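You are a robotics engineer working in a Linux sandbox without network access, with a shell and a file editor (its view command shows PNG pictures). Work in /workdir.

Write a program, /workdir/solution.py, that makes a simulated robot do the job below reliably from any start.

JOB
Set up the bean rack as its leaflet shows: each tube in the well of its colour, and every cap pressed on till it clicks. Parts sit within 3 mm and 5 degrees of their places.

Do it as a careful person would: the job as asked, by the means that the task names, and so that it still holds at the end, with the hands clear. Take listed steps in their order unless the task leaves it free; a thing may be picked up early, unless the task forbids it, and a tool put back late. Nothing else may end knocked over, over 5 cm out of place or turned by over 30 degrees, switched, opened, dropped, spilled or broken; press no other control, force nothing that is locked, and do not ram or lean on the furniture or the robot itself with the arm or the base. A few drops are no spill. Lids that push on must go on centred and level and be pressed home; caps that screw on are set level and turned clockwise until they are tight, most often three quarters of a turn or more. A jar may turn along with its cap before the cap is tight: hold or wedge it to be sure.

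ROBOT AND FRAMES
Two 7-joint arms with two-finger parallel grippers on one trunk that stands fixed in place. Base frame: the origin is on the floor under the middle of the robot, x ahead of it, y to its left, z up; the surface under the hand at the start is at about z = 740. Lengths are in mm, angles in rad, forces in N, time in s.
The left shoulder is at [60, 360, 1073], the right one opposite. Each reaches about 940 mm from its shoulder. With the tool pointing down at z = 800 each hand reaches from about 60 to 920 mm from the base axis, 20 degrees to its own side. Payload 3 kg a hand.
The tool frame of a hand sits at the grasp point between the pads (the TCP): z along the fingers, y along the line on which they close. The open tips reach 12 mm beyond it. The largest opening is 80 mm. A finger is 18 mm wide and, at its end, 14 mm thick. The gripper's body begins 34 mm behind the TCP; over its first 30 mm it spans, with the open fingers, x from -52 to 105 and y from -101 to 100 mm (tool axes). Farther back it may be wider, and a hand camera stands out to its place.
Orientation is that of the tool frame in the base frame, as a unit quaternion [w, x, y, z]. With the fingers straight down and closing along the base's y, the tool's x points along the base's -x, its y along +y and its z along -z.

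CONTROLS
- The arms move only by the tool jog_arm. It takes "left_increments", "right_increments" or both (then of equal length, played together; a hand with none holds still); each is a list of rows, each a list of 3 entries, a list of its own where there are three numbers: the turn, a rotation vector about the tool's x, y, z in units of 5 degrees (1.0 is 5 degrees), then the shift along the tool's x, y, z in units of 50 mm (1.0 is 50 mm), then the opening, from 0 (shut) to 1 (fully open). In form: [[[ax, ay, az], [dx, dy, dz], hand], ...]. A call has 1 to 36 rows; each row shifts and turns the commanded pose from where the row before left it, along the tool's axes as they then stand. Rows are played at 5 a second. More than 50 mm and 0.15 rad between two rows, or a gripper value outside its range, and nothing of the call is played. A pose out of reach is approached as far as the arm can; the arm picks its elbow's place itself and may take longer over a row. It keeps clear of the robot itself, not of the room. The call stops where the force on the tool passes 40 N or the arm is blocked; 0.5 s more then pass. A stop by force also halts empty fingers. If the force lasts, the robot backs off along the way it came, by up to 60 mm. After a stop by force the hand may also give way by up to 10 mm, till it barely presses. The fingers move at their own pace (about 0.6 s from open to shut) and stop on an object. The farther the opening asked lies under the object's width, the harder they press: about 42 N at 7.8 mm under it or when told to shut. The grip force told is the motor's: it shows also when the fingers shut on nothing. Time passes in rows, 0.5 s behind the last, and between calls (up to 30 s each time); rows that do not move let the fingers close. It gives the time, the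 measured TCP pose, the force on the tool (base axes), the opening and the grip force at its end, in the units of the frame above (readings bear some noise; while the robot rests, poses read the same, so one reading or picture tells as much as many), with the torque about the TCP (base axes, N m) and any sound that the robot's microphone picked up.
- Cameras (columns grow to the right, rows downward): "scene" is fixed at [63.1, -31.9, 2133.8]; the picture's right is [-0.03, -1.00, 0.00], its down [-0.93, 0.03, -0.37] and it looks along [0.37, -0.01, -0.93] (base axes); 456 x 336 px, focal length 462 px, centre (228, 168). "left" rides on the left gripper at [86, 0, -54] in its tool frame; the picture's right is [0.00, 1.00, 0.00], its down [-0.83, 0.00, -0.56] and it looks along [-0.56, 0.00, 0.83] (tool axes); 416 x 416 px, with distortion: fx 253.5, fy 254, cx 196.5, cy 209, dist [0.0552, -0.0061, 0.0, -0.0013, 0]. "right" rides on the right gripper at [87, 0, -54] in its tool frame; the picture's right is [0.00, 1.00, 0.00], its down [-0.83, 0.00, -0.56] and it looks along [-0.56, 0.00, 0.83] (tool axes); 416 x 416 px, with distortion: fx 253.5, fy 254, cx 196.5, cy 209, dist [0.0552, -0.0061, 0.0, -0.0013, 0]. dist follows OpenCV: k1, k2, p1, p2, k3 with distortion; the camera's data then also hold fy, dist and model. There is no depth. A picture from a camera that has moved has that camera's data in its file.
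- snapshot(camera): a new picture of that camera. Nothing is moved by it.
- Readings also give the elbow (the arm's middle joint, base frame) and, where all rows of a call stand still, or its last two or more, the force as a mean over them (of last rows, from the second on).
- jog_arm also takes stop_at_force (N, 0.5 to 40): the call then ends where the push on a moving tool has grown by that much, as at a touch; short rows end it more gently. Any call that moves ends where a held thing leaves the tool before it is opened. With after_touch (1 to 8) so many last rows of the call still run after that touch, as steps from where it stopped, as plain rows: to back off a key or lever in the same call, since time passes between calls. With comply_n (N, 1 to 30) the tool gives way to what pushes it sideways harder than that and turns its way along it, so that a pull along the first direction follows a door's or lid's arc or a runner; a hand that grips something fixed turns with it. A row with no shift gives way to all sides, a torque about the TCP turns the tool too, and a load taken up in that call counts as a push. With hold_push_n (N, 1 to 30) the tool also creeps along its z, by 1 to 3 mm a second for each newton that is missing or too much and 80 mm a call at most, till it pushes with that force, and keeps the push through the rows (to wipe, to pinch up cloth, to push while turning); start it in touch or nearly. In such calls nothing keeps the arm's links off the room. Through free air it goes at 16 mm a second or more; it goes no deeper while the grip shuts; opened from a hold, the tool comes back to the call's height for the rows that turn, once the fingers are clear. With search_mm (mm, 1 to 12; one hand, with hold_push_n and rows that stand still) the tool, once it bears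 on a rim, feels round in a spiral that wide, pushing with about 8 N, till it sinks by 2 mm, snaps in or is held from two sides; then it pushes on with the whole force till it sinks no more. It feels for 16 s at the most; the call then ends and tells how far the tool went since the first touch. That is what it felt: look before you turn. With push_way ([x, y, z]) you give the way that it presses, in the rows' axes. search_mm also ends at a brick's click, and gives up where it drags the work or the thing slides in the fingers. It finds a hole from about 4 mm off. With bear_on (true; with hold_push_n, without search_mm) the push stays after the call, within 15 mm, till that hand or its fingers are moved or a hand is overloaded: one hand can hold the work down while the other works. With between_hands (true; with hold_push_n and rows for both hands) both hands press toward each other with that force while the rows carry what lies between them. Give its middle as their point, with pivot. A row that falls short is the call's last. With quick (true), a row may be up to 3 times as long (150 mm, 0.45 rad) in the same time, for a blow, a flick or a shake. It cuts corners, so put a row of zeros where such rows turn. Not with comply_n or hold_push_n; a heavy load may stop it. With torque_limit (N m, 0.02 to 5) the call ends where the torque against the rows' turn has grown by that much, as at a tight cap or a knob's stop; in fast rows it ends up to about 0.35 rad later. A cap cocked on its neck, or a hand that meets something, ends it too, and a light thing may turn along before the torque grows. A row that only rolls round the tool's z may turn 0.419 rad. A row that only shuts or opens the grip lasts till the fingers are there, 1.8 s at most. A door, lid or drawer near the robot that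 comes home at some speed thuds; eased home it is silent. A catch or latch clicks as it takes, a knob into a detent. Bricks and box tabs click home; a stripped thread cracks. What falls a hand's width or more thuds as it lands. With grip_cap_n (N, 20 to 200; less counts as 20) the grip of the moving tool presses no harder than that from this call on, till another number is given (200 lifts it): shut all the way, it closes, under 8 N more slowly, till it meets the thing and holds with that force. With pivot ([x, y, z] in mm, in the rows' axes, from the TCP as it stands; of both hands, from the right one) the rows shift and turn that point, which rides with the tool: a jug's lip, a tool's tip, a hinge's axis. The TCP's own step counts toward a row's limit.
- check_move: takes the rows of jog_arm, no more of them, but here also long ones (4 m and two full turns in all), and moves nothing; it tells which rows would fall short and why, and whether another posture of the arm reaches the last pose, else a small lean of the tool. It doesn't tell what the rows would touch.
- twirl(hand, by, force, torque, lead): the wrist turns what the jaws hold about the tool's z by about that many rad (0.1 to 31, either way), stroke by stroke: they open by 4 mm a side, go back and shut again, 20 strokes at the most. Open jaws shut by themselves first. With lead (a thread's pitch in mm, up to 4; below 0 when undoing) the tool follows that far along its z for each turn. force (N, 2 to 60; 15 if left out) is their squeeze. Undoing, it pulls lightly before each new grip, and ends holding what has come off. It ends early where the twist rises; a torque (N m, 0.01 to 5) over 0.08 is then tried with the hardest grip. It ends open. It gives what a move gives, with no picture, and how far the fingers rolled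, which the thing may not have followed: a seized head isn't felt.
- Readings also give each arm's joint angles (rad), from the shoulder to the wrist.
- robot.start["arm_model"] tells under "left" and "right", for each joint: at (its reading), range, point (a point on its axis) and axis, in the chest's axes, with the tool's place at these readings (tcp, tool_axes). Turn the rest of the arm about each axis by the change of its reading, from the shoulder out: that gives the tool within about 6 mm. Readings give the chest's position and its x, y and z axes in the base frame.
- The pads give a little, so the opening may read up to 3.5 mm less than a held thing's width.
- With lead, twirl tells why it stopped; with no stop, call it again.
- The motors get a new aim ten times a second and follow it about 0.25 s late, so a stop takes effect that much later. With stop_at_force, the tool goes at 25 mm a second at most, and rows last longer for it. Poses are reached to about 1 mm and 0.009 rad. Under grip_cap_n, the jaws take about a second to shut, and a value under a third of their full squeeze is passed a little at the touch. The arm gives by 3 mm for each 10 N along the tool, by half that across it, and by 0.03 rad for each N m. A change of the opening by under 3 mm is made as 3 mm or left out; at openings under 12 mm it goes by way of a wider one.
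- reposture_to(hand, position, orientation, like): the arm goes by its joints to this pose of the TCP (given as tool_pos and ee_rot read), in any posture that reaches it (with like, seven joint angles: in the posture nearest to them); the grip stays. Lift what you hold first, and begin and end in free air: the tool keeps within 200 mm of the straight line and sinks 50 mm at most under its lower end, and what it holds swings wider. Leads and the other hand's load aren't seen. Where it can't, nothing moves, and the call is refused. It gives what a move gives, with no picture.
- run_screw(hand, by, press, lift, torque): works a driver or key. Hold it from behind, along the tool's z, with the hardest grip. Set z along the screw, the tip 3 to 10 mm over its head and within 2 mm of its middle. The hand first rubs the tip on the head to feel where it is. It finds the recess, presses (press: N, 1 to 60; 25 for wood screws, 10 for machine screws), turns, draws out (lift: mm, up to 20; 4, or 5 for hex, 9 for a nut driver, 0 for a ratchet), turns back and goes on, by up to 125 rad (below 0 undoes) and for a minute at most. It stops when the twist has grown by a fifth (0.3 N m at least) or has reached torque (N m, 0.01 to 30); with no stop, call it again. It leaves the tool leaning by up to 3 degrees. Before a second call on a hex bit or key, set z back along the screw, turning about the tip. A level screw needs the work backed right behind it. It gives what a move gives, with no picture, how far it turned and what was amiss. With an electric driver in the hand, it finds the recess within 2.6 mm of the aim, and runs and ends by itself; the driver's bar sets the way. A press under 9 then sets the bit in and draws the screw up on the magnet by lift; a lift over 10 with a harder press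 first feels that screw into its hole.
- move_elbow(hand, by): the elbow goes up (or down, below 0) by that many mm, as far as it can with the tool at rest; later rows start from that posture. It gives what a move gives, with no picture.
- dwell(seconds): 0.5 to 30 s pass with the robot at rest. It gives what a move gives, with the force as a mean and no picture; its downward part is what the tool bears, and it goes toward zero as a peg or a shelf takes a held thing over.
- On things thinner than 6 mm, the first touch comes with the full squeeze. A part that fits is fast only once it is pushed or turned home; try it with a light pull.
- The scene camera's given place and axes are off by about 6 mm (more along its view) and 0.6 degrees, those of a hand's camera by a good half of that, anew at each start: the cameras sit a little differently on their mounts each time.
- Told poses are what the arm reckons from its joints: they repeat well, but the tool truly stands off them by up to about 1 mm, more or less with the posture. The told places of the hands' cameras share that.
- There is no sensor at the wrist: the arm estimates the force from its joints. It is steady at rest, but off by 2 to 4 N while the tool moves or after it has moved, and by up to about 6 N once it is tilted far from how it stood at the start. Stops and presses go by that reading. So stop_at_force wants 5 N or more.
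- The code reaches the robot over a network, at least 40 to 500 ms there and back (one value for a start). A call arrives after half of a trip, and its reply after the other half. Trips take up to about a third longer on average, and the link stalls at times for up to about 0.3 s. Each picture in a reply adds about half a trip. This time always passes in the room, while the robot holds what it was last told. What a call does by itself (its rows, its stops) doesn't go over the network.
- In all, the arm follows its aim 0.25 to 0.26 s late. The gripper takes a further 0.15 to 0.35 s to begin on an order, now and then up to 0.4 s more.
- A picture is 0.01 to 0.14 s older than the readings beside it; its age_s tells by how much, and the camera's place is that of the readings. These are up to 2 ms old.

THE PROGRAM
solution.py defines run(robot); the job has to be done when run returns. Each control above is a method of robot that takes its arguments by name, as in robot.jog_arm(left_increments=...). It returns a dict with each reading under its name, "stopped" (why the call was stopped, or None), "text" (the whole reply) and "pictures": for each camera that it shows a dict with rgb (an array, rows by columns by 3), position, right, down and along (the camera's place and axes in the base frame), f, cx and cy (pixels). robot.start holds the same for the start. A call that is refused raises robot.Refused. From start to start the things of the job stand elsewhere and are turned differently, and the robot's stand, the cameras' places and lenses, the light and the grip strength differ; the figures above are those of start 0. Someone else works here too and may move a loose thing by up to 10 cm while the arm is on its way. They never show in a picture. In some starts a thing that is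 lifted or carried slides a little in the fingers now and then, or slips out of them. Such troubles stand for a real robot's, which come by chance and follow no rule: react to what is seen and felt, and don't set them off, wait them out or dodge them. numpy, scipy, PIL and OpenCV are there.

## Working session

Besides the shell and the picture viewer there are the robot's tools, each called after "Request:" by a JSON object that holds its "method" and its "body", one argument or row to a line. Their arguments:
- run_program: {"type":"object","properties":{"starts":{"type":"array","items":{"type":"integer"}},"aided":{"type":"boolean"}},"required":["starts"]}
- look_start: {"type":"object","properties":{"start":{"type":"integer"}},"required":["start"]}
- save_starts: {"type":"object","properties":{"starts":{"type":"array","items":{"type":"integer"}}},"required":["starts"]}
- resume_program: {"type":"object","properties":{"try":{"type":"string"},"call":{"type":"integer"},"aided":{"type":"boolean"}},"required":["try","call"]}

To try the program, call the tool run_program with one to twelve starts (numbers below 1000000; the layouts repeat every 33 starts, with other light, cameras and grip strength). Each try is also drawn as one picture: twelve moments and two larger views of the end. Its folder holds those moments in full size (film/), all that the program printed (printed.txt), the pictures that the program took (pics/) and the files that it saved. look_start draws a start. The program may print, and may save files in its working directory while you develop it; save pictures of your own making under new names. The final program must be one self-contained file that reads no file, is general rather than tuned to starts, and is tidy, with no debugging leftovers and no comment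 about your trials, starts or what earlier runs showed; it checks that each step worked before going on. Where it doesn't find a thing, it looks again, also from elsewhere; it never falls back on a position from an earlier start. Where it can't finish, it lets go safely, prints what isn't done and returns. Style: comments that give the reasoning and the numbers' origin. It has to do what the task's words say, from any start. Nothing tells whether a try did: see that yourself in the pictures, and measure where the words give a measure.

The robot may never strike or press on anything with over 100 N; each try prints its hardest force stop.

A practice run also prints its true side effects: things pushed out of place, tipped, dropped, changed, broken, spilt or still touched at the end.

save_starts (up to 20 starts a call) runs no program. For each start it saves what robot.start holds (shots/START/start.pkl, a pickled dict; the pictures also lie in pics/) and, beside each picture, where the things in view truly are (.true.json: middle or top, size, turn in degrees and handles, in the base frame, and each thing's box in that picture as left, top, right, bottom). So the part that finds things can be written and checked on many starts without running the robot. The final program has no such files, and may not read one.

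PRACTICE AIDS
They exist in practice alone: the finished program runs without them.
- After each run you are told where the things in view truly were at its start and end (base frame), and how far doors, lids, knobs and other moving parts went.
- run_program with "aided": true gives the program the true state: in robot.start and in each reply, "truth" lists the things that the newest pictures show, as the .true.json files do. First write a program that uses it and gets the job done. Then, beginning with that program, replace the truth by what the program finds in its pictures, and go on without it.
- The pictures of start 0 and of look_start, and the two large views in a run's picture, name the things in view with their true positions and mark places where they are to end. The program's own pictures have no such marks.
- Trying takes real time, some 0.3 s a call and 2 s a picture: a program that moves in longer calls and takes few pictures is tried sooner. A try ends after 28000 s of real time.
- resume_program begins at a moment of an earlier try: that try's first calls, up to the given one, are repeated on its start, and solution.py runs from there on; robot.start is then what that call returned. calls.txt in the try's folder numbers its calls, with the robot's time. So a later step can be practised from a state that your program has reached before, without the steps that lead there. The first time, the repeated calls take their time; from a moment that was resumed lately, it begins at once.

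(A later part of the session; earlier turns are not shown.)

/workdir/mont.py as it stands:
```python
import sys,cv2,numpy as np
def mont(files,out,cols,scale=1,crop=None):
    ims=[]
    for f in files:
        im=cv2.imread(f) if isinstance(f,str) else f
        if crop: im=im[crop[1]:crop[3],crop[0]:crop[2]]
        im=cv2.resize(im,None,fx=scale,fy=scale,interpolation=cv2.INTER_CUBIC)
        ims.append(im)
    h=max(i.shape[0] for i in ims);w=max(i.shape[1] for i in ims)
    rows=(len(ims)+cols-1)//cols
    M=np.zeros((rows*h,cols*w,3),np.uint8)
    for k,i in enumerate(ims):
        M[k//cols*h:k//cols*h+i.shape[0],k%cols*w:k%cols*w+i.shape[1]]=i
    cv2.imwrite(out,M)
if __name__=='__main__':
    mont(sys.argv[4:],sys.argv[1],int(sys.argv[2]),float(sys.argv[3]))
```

View /workdir/v/a.png

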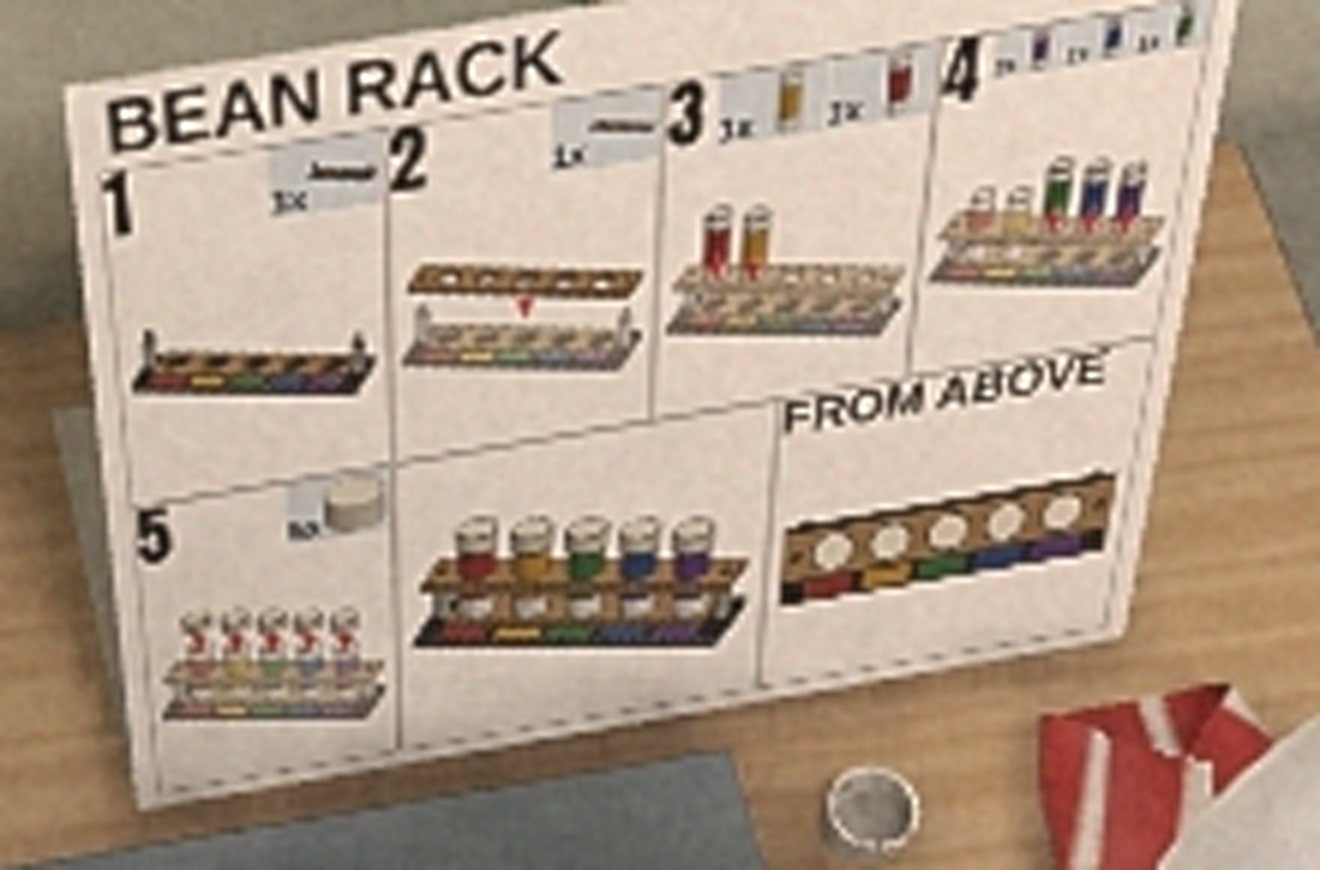

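View /workdir/v/b.png

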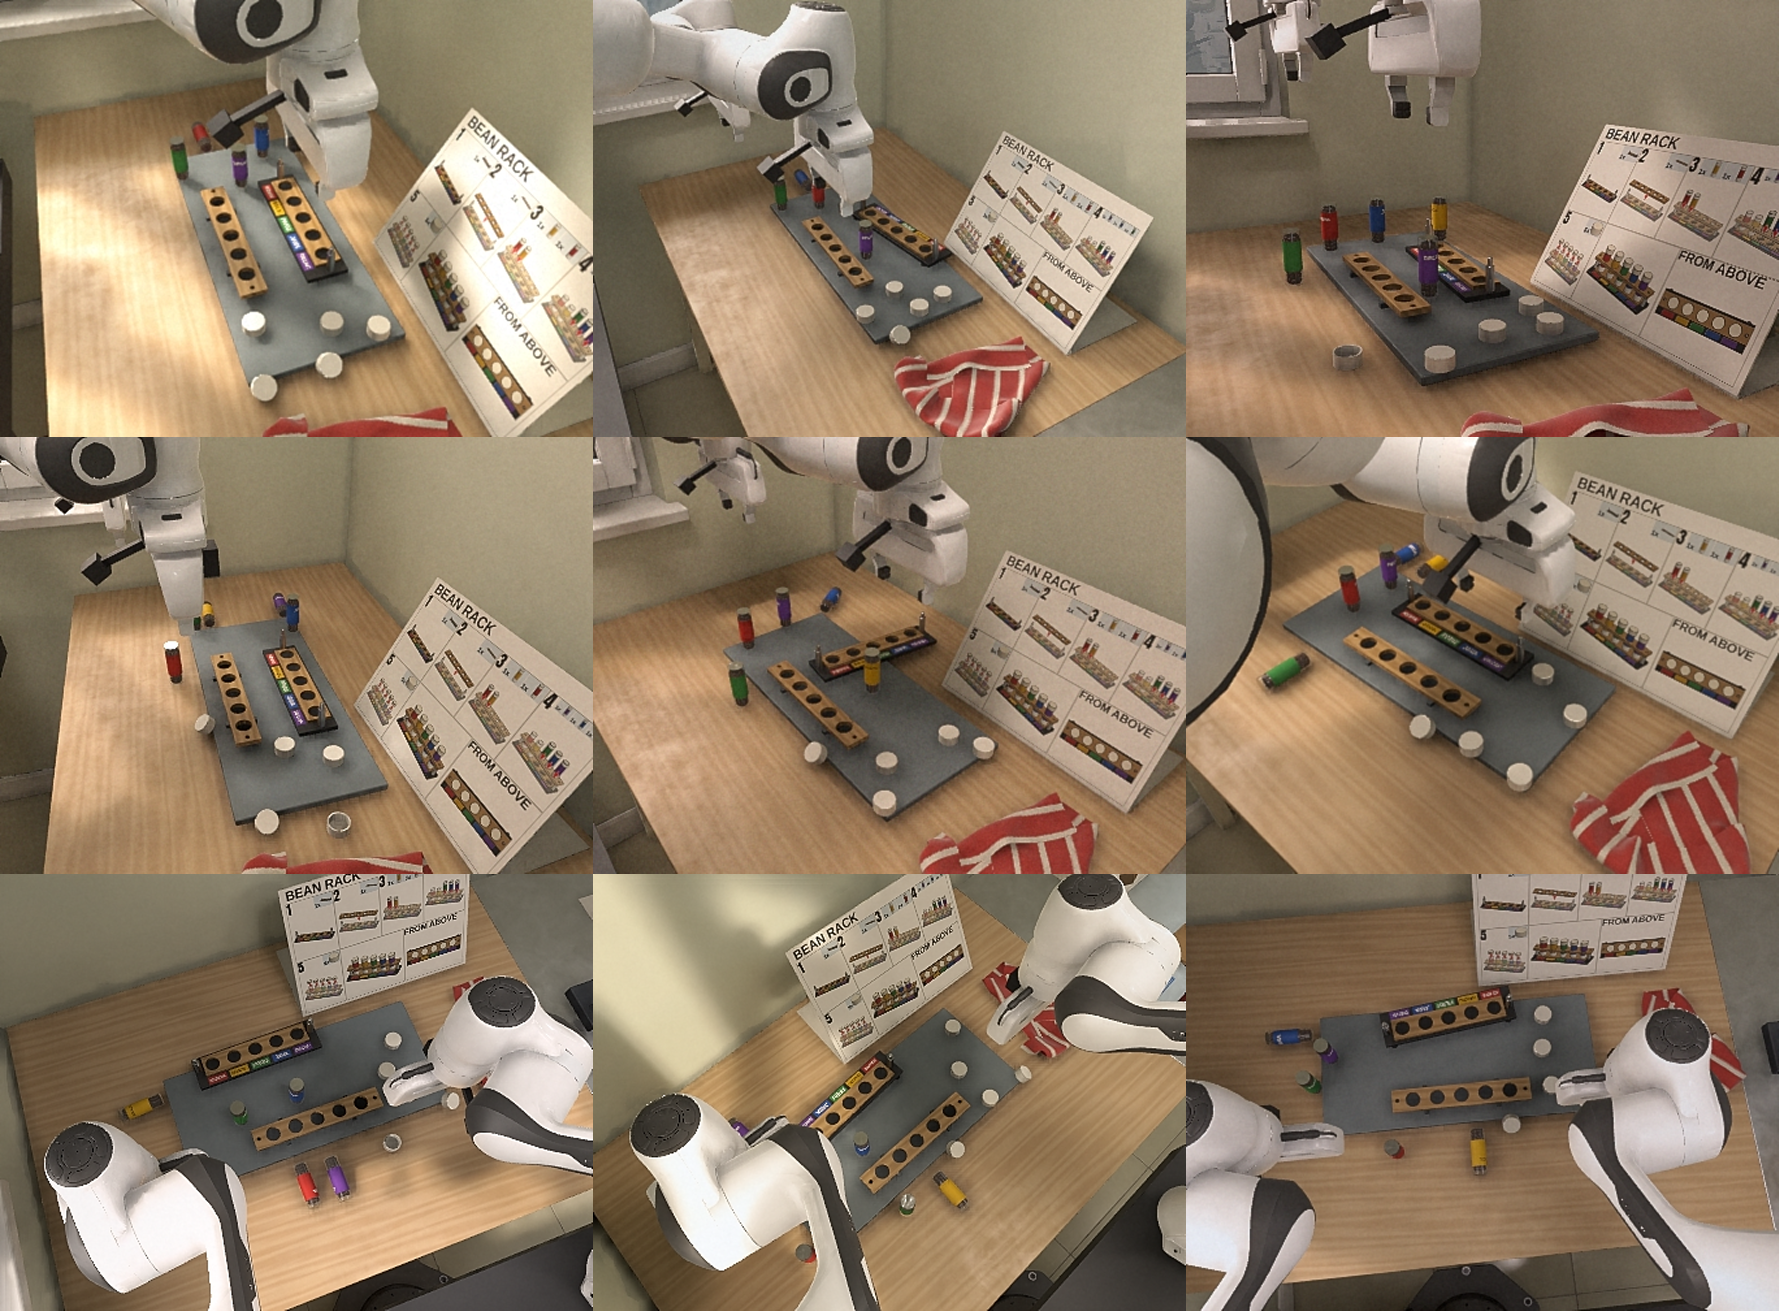

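```bash
cd /workdir; python3 mont.py v/a.png 3 1.5 runs/002_start1/pics/000_{scene,left,right}.png; python3 mont.py v/b.png 4 1.1 shots/{1,2,3,5,8,13}/pics/000_{left,right}.png; ls runs/002_start1 runs/002_start1/pics
```

```text
runs/002_start1:
pics

runs/002_start1/pics:
000_left.json
000_left.png
000_right.json
000_right.png
000_scene.json
000_scene.png
```

View /workdir/v/a.png

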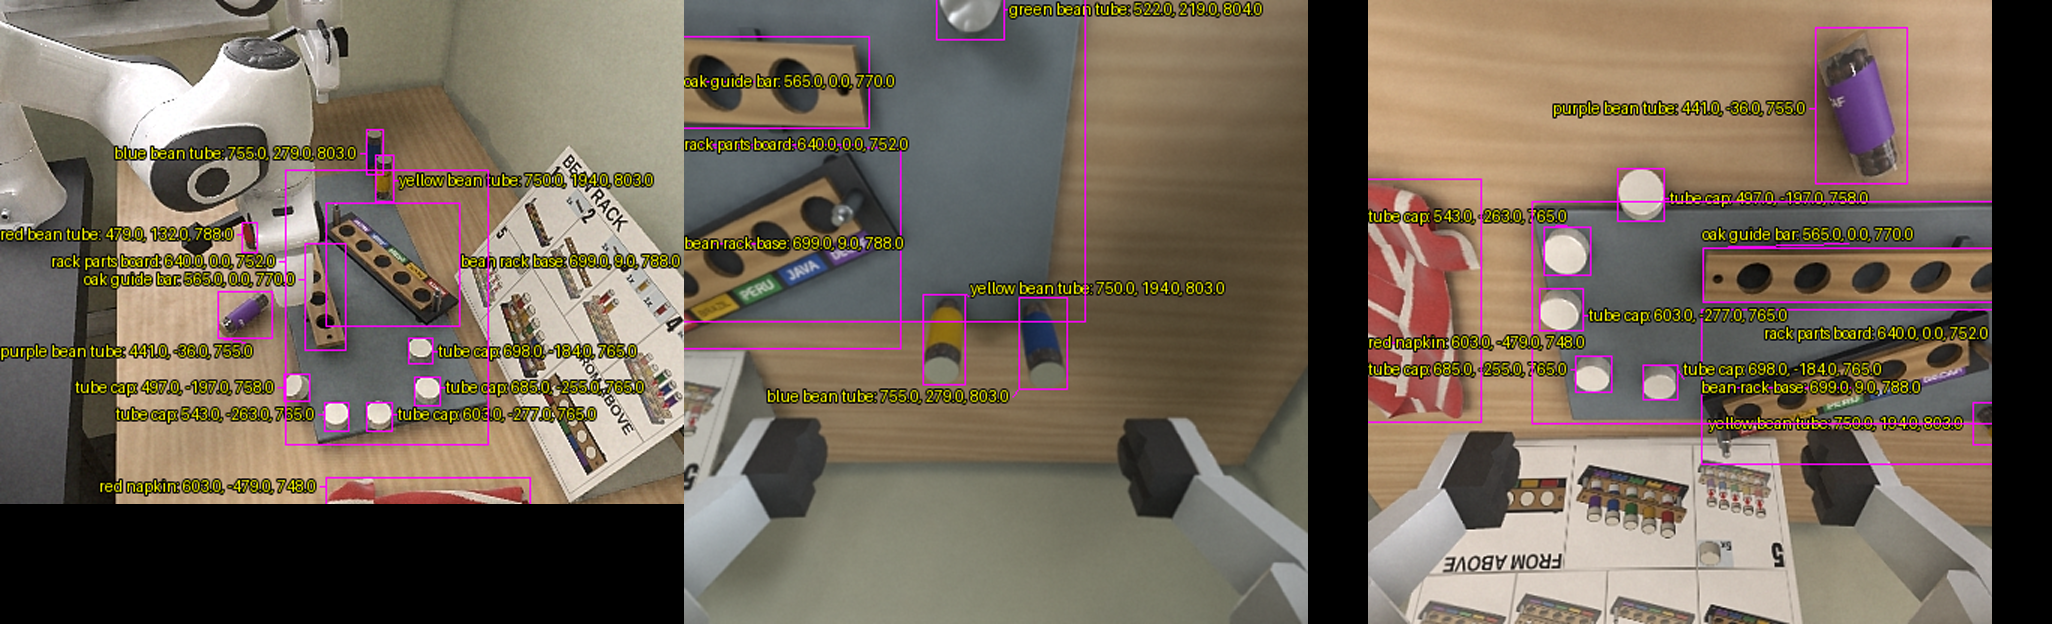

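View /workdir/v/b.png

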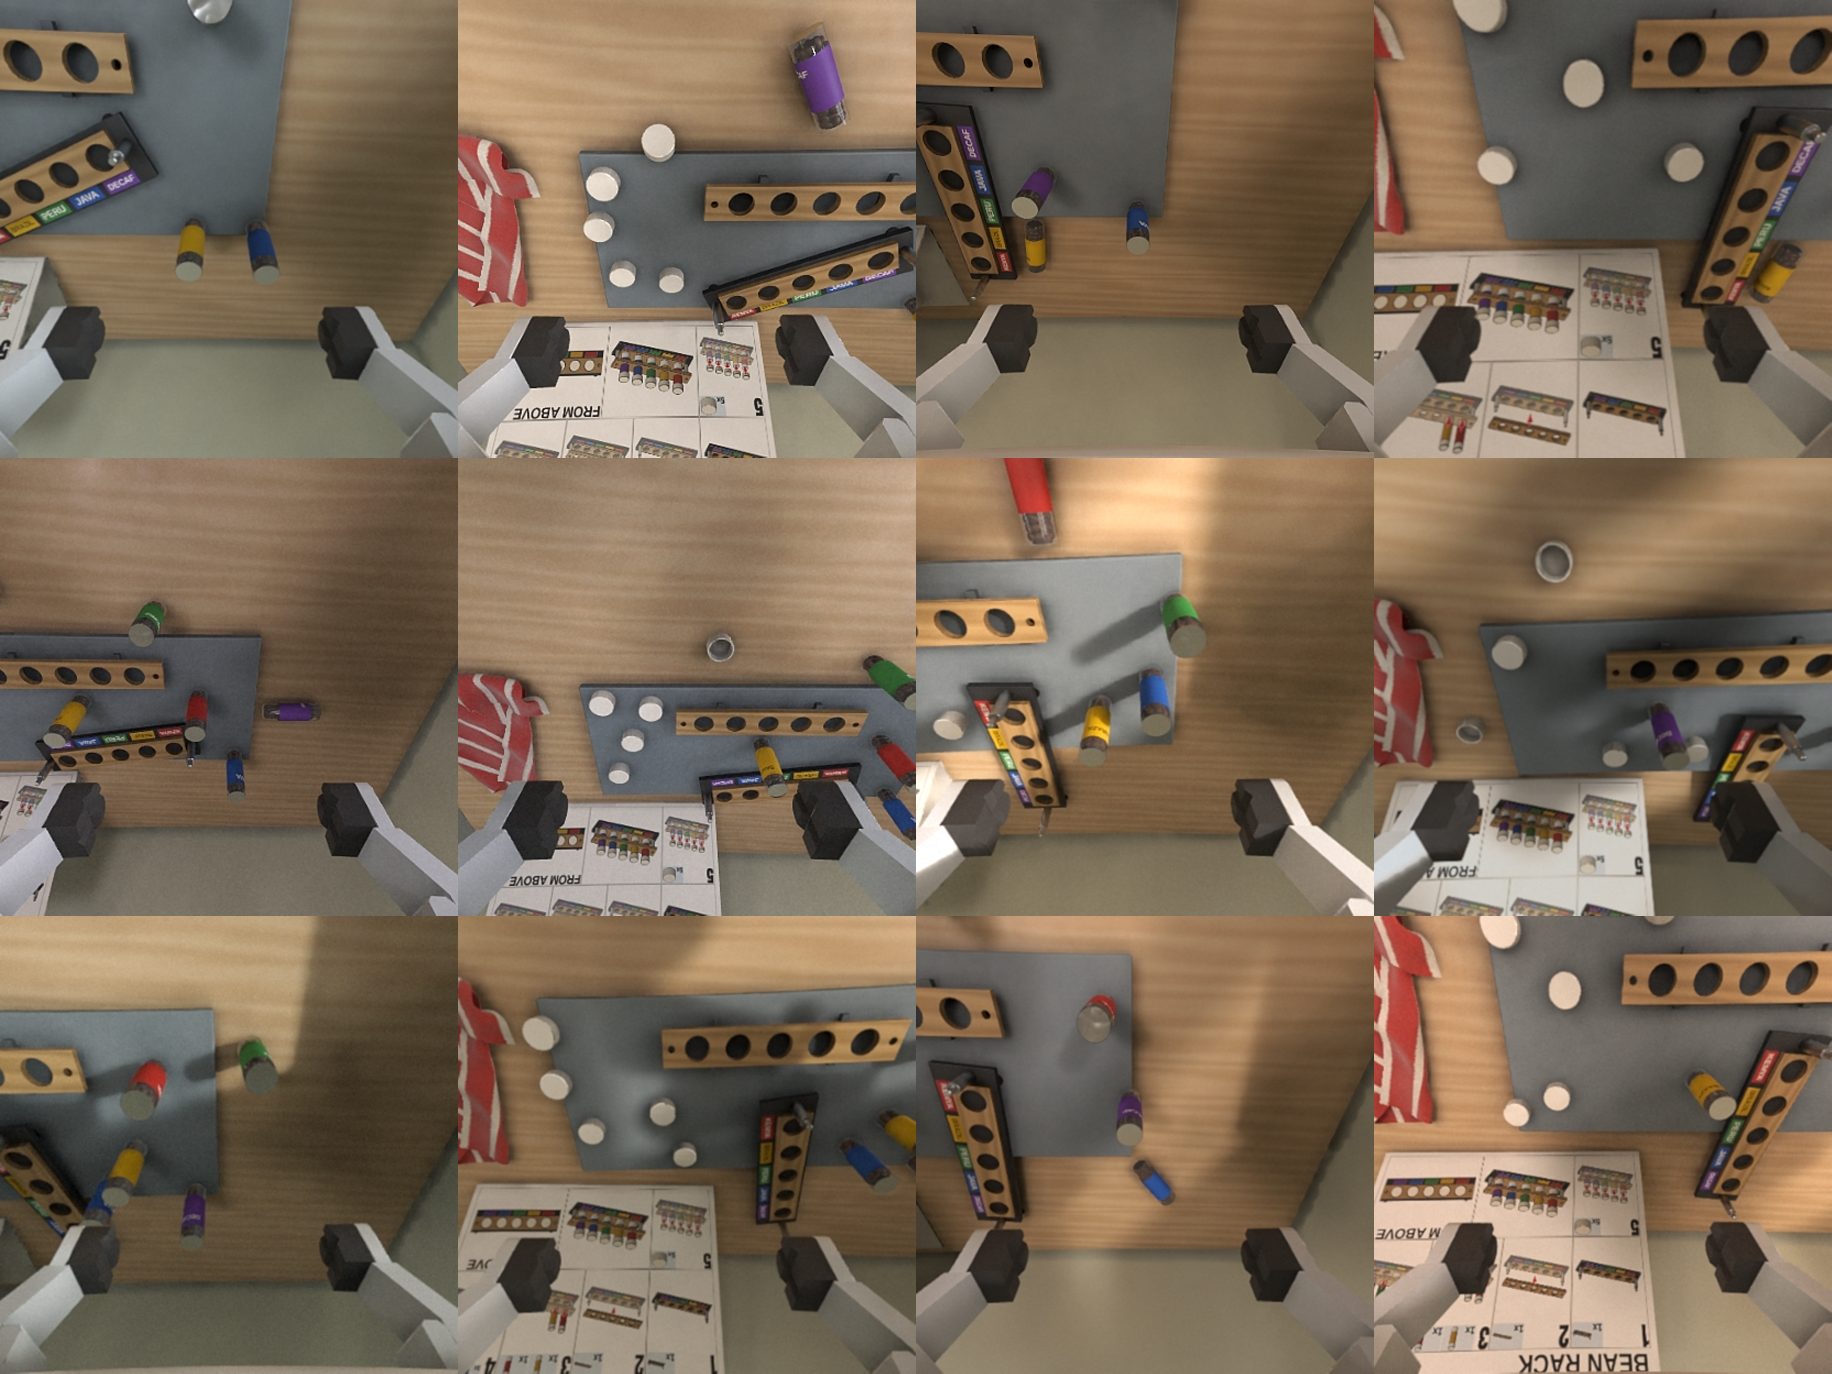

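```bash
cd /workdir; cat > lib0.py <<'E'
import numpy as np, time, pickle, json
from scipy.spatial.transform import Rotation as Rot
def Rq(q): return Rot.from_quat([q[1],q[2],q[3],q[0]]).as_matrix()
def qR(R):
    q=Rot.from_matrix(R).as_quat(); return [float(q[3]),float(q[0]),float(q[1]),float(q[2])]
DOWN=np.diag([-1.,1,-1])
def Rz(a): return Rot.from_euler('z',a,degrees=True).as_matrix()
def Ry(a): return Rot.from_euler('y',a,degrees=True).as_matrix()
def Rx(a): return Rot.from_euler('x',a,degrees=True).as_matrix()
class Bot:
    def __init__(s,robot):
        s.r=robot; s.last=dict(robot.start); s.g={'left':1.,'right':1.}; s.log=[]
    def pose(s,h): return np.array(s.last[h+'_tool_pos']),Rq(s.last[h+'_ee_rot'])
    def upd(s,o):
        s.last.update(o); return o
    def rows(s,h,p,R,g=None,step=45,ang=0.14):
        p0,R0=s.pose(h); p=np.array(p,float)
        rv=Rot.from_matrix(R0.T@R).as_rotvec()
        n=int(max(1,np.ceil(np.linalg.norm(p-p0)/step),np.ceil(np.linalg.norm(rv)/ang)))
        if g is not None: s.g[h]=g
        out=[]
        for i in range(n):
            Ri=R0@Rot.from_rotvec(rv*i/n).as_matrix()
            out.append([list(np.degrees(rv/n)/5),list(Ri.T@(p-p0)/n/50),s.g[h]])
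        return out
    def go(s,h,p,R,g=None,step=45,**k):
        rows=s.rows(h,p,R,g,step)
        t=time.time()
        for i in range(0,len(rows),36):
            o=s.upd(s.r.jog_arm(**{h+'_increments':rows[i:i+36]},**k))
        q,Q=s.pose(h)
        print('go',h,len(rows),'err',np.round(q-p,1),np.round(np.degrees(Rot.from_matrix(Q@R.T).as_rotvec()),2),o['stopped'],list(o.get('pictures',{})),'clock',o.get('clock'),'dt %.1f'%(time.time()-t))
        return o
    def snap(s,c):
        o=s.r.snapshot(camera=c); s.log.append((c,o['pictures'][c],dict((k,v) for k,v in s.last.items() if k!='pictures'))); return o
    def save(s): pickle.dump(s.log,open('log.pkl','wb'))
E
cat lib0.py > solution.py; cat >> solution.py <<'E'
def run(robot):
    b=Bot(robot)
    print(robot.start.keys()); print(robot.start.get('truth'))
    print([m for m in dir(robot) if not m.startswith('_')])
    o=b.go('right',[560,-330,1058],DOWN); print(o['text']); print(o.keys())
    def look(h,target,dist,az,el):
        # camera looks at target from azimuth az, elevation el
        R=Rz(az)@DOWN@Ry(-(el-55.8))
        c=np.array(target)-R@np.array([-.562,0,.827])*dist
        b.go(h,c-R@np.array([86,0,-54.]),R); return b.snap(h)
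    o=look('left',[699,17,775],330,0,90); print(o['text'],o.keys())
    look('left',[699,90,775],220,0,90)
    look('left',[699,130,785],200,0,50)
    look('left',[699,130,785],220,-60,50)
    look('left',[565,90,775],210,0,90)
    look('left',[646,302,810],220,0,55)
    look('left',[442,197,755],210,0,90)
    look('left',[818,76,755],230,0,70)
    b.go('left',[600,330,1058],DOWN)
    look('right',[492,-90,757],200,0,90)
    look('right',[492,-90,757],200,80,55)
    look('right',[675,-190,765],200,0,70)
    look('right',[880,-280,873],330,0,40)
    b.save()
E
```

```text
(no output)
```

Request:
{"method": "run_program", "body": {
  "starts": [0],
  "aided": true
}}

```text
start 0: the program ran to its end; ended at 38 s after 26 calls; force stops 0; side effects: none; picture: runs/004_start0/film.png
truly, at the start (base frame, mm): bean rack base middle [699.0, 17.0, 788.0], turned -91.0 degrees; oak guide bar middle [565.0, 18.0, 770.0], turned -91.0 degrees; red bean tube middle [550.0, 281.0, 804.0], turned -173.0 degrees; yellow bean tube middle [646.0, 302.0, 803.0], turned 22.0 degrees; green bean tube middle [442.0, 197.0, 755.0], turned -77.0 degrees; blue bean tube middle [720.0, 301.0, 803.0], turned -91.0 degrees; purple bean tube middle [827.0, 181.0, 755.0], turned -90.0 degrees; tube cap middle [818.0, 76.0, 749.0], turned 168.0 degrees; tube cap middle [682.0, -238.0, 765.0], turned 89.0 degrees; tube cap middle [492.0, -90.0, 757.0], turned -121.0 degrees; tube cap middle [675.0, -169.0, 765.0], turned 81.0 degrees; tube cap middle [511.0, -277.0, 757.0], turned 74.0 degrees; rack parts board middle [640.0, 18.0, 752.0], turned -91.0 degrees; red napkin middle [603.0, -479.0, 748.0], its own corners [[572.0, -352.0, 741.0], [641.0, -534.0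, 754.0], [619.0, -432.0, 755.0], [730.0, -485.0, 749.0]], 36% lying open; bean rack leaflet middle [916.0, -322.0, 873.0], turned -90.0 degrees
truly, at the end (base frame, mm): bean rack base middle [699.0, 17.0, 788.0], turned -91.0 degrees; oak guide bar middle [565.0, 18.0, 770.0], turned -91.0 degrees; red bean tube middle [550.0, 281.0, 804.0], turned -173.0 degrees; yellow bean tube middle [646.0, 302.0, 803.0], turned 22.0 degrees; green bean tube middle [442.0, 197.0, 755.0], turned -77.0 degrees; blue bean tube middle [720.0, 301.0, 803.0], turned -91.0 degrees; purple bean tube middle [827.0, 181.0, 755.0], turned -90.0 degrees; tube cap middle [818.0, 76.0, 749.0], turned 168.0 degrees; tube cap middle [682.0, -238.0, 765.0], turned 89.0 degrees; tube cap middle [492.0, -90.0, 757.0], turned -121.0 degrees; tube cap middle [675.0, -169.0, 765.0], turned 81.0 degrees; tube cap middle [511.0, -277.0, 757.0], turned 74.0 degrees; bean rack leaflet middle [916.0, -322.0, 873.0], turned -90.0 degrees; red napkin middle [603.0, -479.0, 748.0], its own corners [[572.0, -352.0, 741.0], [641.0, -534.0, 754.0], [619.0, -432.0, 755.0], [730.0, -485.0, 749.0]], 36% lying open; rack parts board middle [640.0, 18.0, 752.0], turned -91.0 degrees
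ean rack leaflet', 'centre': [916.0, -322.0, 873.0], 'size': [420.0, 193.0, 265.0], 'yaw': -90.0, 'tilt': 0, 'foot_top_z': [740.0, 1005.0]}]
['Refused', 'start']
go right 3 err [-0.2 -0.2  0. ] [0. 0. 0.] None [] clock 1.7 dt 0.9
clock: 1.7
left_tool_pos: [603.5, 352.0, 1095.0]
left_ee_rot: [0.0, -0.002, 1.0, 0.0]
left_force: [-1.1, 0.6, 0.0]
left_wrist_torque: [-0.13, -0.14, 0.13]
left_finger_gap: 80.0
left_finger_force: 0.1
left_joint angles: [0.017, -0.03, -0.002, 2.04, 0.0, 1.131, 0.017]
left_elbow: [133.0, 359.1, 1390.9]
right_tool_pos: [559.8, -330.2, 1058.0]
right_ee_rot: [0.0, 0.0, 1.0, 0.0]
right_force: [1.2, -0.5, -0.9]
right_wrist_torque: [0.22, 0.27, -0.07]
right_finger_gap: 80.0
right_finger_force: 0.0
right_joint angles: [0.098, -0.124, -0.037, 2.25, -0.005, 1.016, 0.063]
right_elbow: [102.9, -359.0, 1397.0]
right joints allow a turn about the tool's z of: [1.92, -3.665]
chest position: [-0.0, -0.2, 1073.1]
chest axes: [[1.0, 0.0, 0.0], [0.0, 1.0, 0.0], [0.0, 0.0, 1.0]]
dict_keys(['stopped', 'text', 'clock', 'left_tool_pos', 'left_ee_rot', 'left_force', 'left_wrist_torque', 'left_finger_gap', 'left_finger_force', 'left_joint angles', 'left_elbow', 'right_tool_pos', 'right_ee_rot', 'right_force', 'right_wrist_torque', 'right_finger_gap', 'right_finger_force', 'right_joint angles', 'right_elbow', "right joints allow a turn about the tool's z of", 'chest position', 'chest axes', 'truth', 'pictures'])
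go left 9 err [ 0.1  0.8 -0.1] [-0.14  0.23  0.08] None [] clock 4.8 dt 1.6
taken dict_keys(['stopped', 'text', 'taken', 'truth', 'pictures'])
go left 3 err [-0.2 -1.5  1. ] [ 0.08 -0.35  0.14] None [] clock 6.9 dt 1.0
go left 6 err [ 0.4 -1.   0.4] [-0.14  0.16 -0.45] None [] clock 8.9 dt 1.1
go left 8 err [ 0.3  0.6 -0.9] [-0.07 -0.07  0.04] None [] clock 11.3 dt 1.4
go left 9 err [-0.2 -0.1  0.4] [0.34 0.01 0.46] None [] clock 14.7 dt 2.1
go left 6 err [ 0.5 -0.5 -0.3] [-0.35  0.23 -0.34] None [] clock 16.8 dt 1.3
go left 7 err [46.3 18.2 16.8] [0.08 6.18 0.14] None [] clock 18.8 dt 1.4
go left 9 err [ 1.2 -1.3 -0. ] [ 0.26 -0.05 -0.2 ] None [] clock 21.5 dt 1.8
go left 8 err [ 0.6  0.5 -0.6] [-0.11  0.11  0.23] None [] clock 24.6 dt 1.9
go right 9 err [1.  0.3 0.3] [-0.11  0.01 -0.03] None [] clock 28.5 dt 2.7
go right 11 err [-1.  -0.2 -0.5] [ 0.23 -0.01  0.18] None [] clock 31.6 dt 2.0
go right 11 err [ 0.  -0.4  0.1] [ 0.14  0.19 -0.21] None [] clock 34.6 dt 2.0
go right 8 err [-48.4  21.  -50.8] [-0.11 -6.74  0.02] None [] clock 37.3 dt 1.9
```

```bash
cd /workdir; ls runs/004_start0 runs/004_start0/pics; cat runs/004_start0/calls.txt | head -8; python3 mont.py v/a.png 3 1.55 $(ls runs/004_start0/pics/*.png | grep -v /000_ | head -6);  python3 mont.py v/b.png 3 1.55 $(ls runs/004_start0/pics/*.png | grep -v /000_ | tail -6)
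```

```text
runs/004_start0:
calls.txt
film
film.png
log.pkl
pics
printed.txt
solution.py

runs/004_start0/pics:
000_left.json
000_left.png
000_right.json
000_right.png
000_scene.json
000_scene.png
003_left.json
003_left.png
006_left.json
006_left.png
008_left.json
008_left.png
010_left.json
010_left.png
013_left.json
013_left.png
015_left.json
015_left.png
017_left.json
017_left.png
020_left.json
020_left.png
024_right.json
024_right.png
026_right.json
026_right.png
029_right.json
029_right.png
031_right.json
031_right.png
1 1.7 s jog_arm
2 4.8 s jog_arm
3 4.9 s snapshot
4 6.9 s jog_arm
5 7.0 s snapshot
6 8.9 s jog_arm
7 9.0 s snapshot
8 11.3 s jog_arm
```

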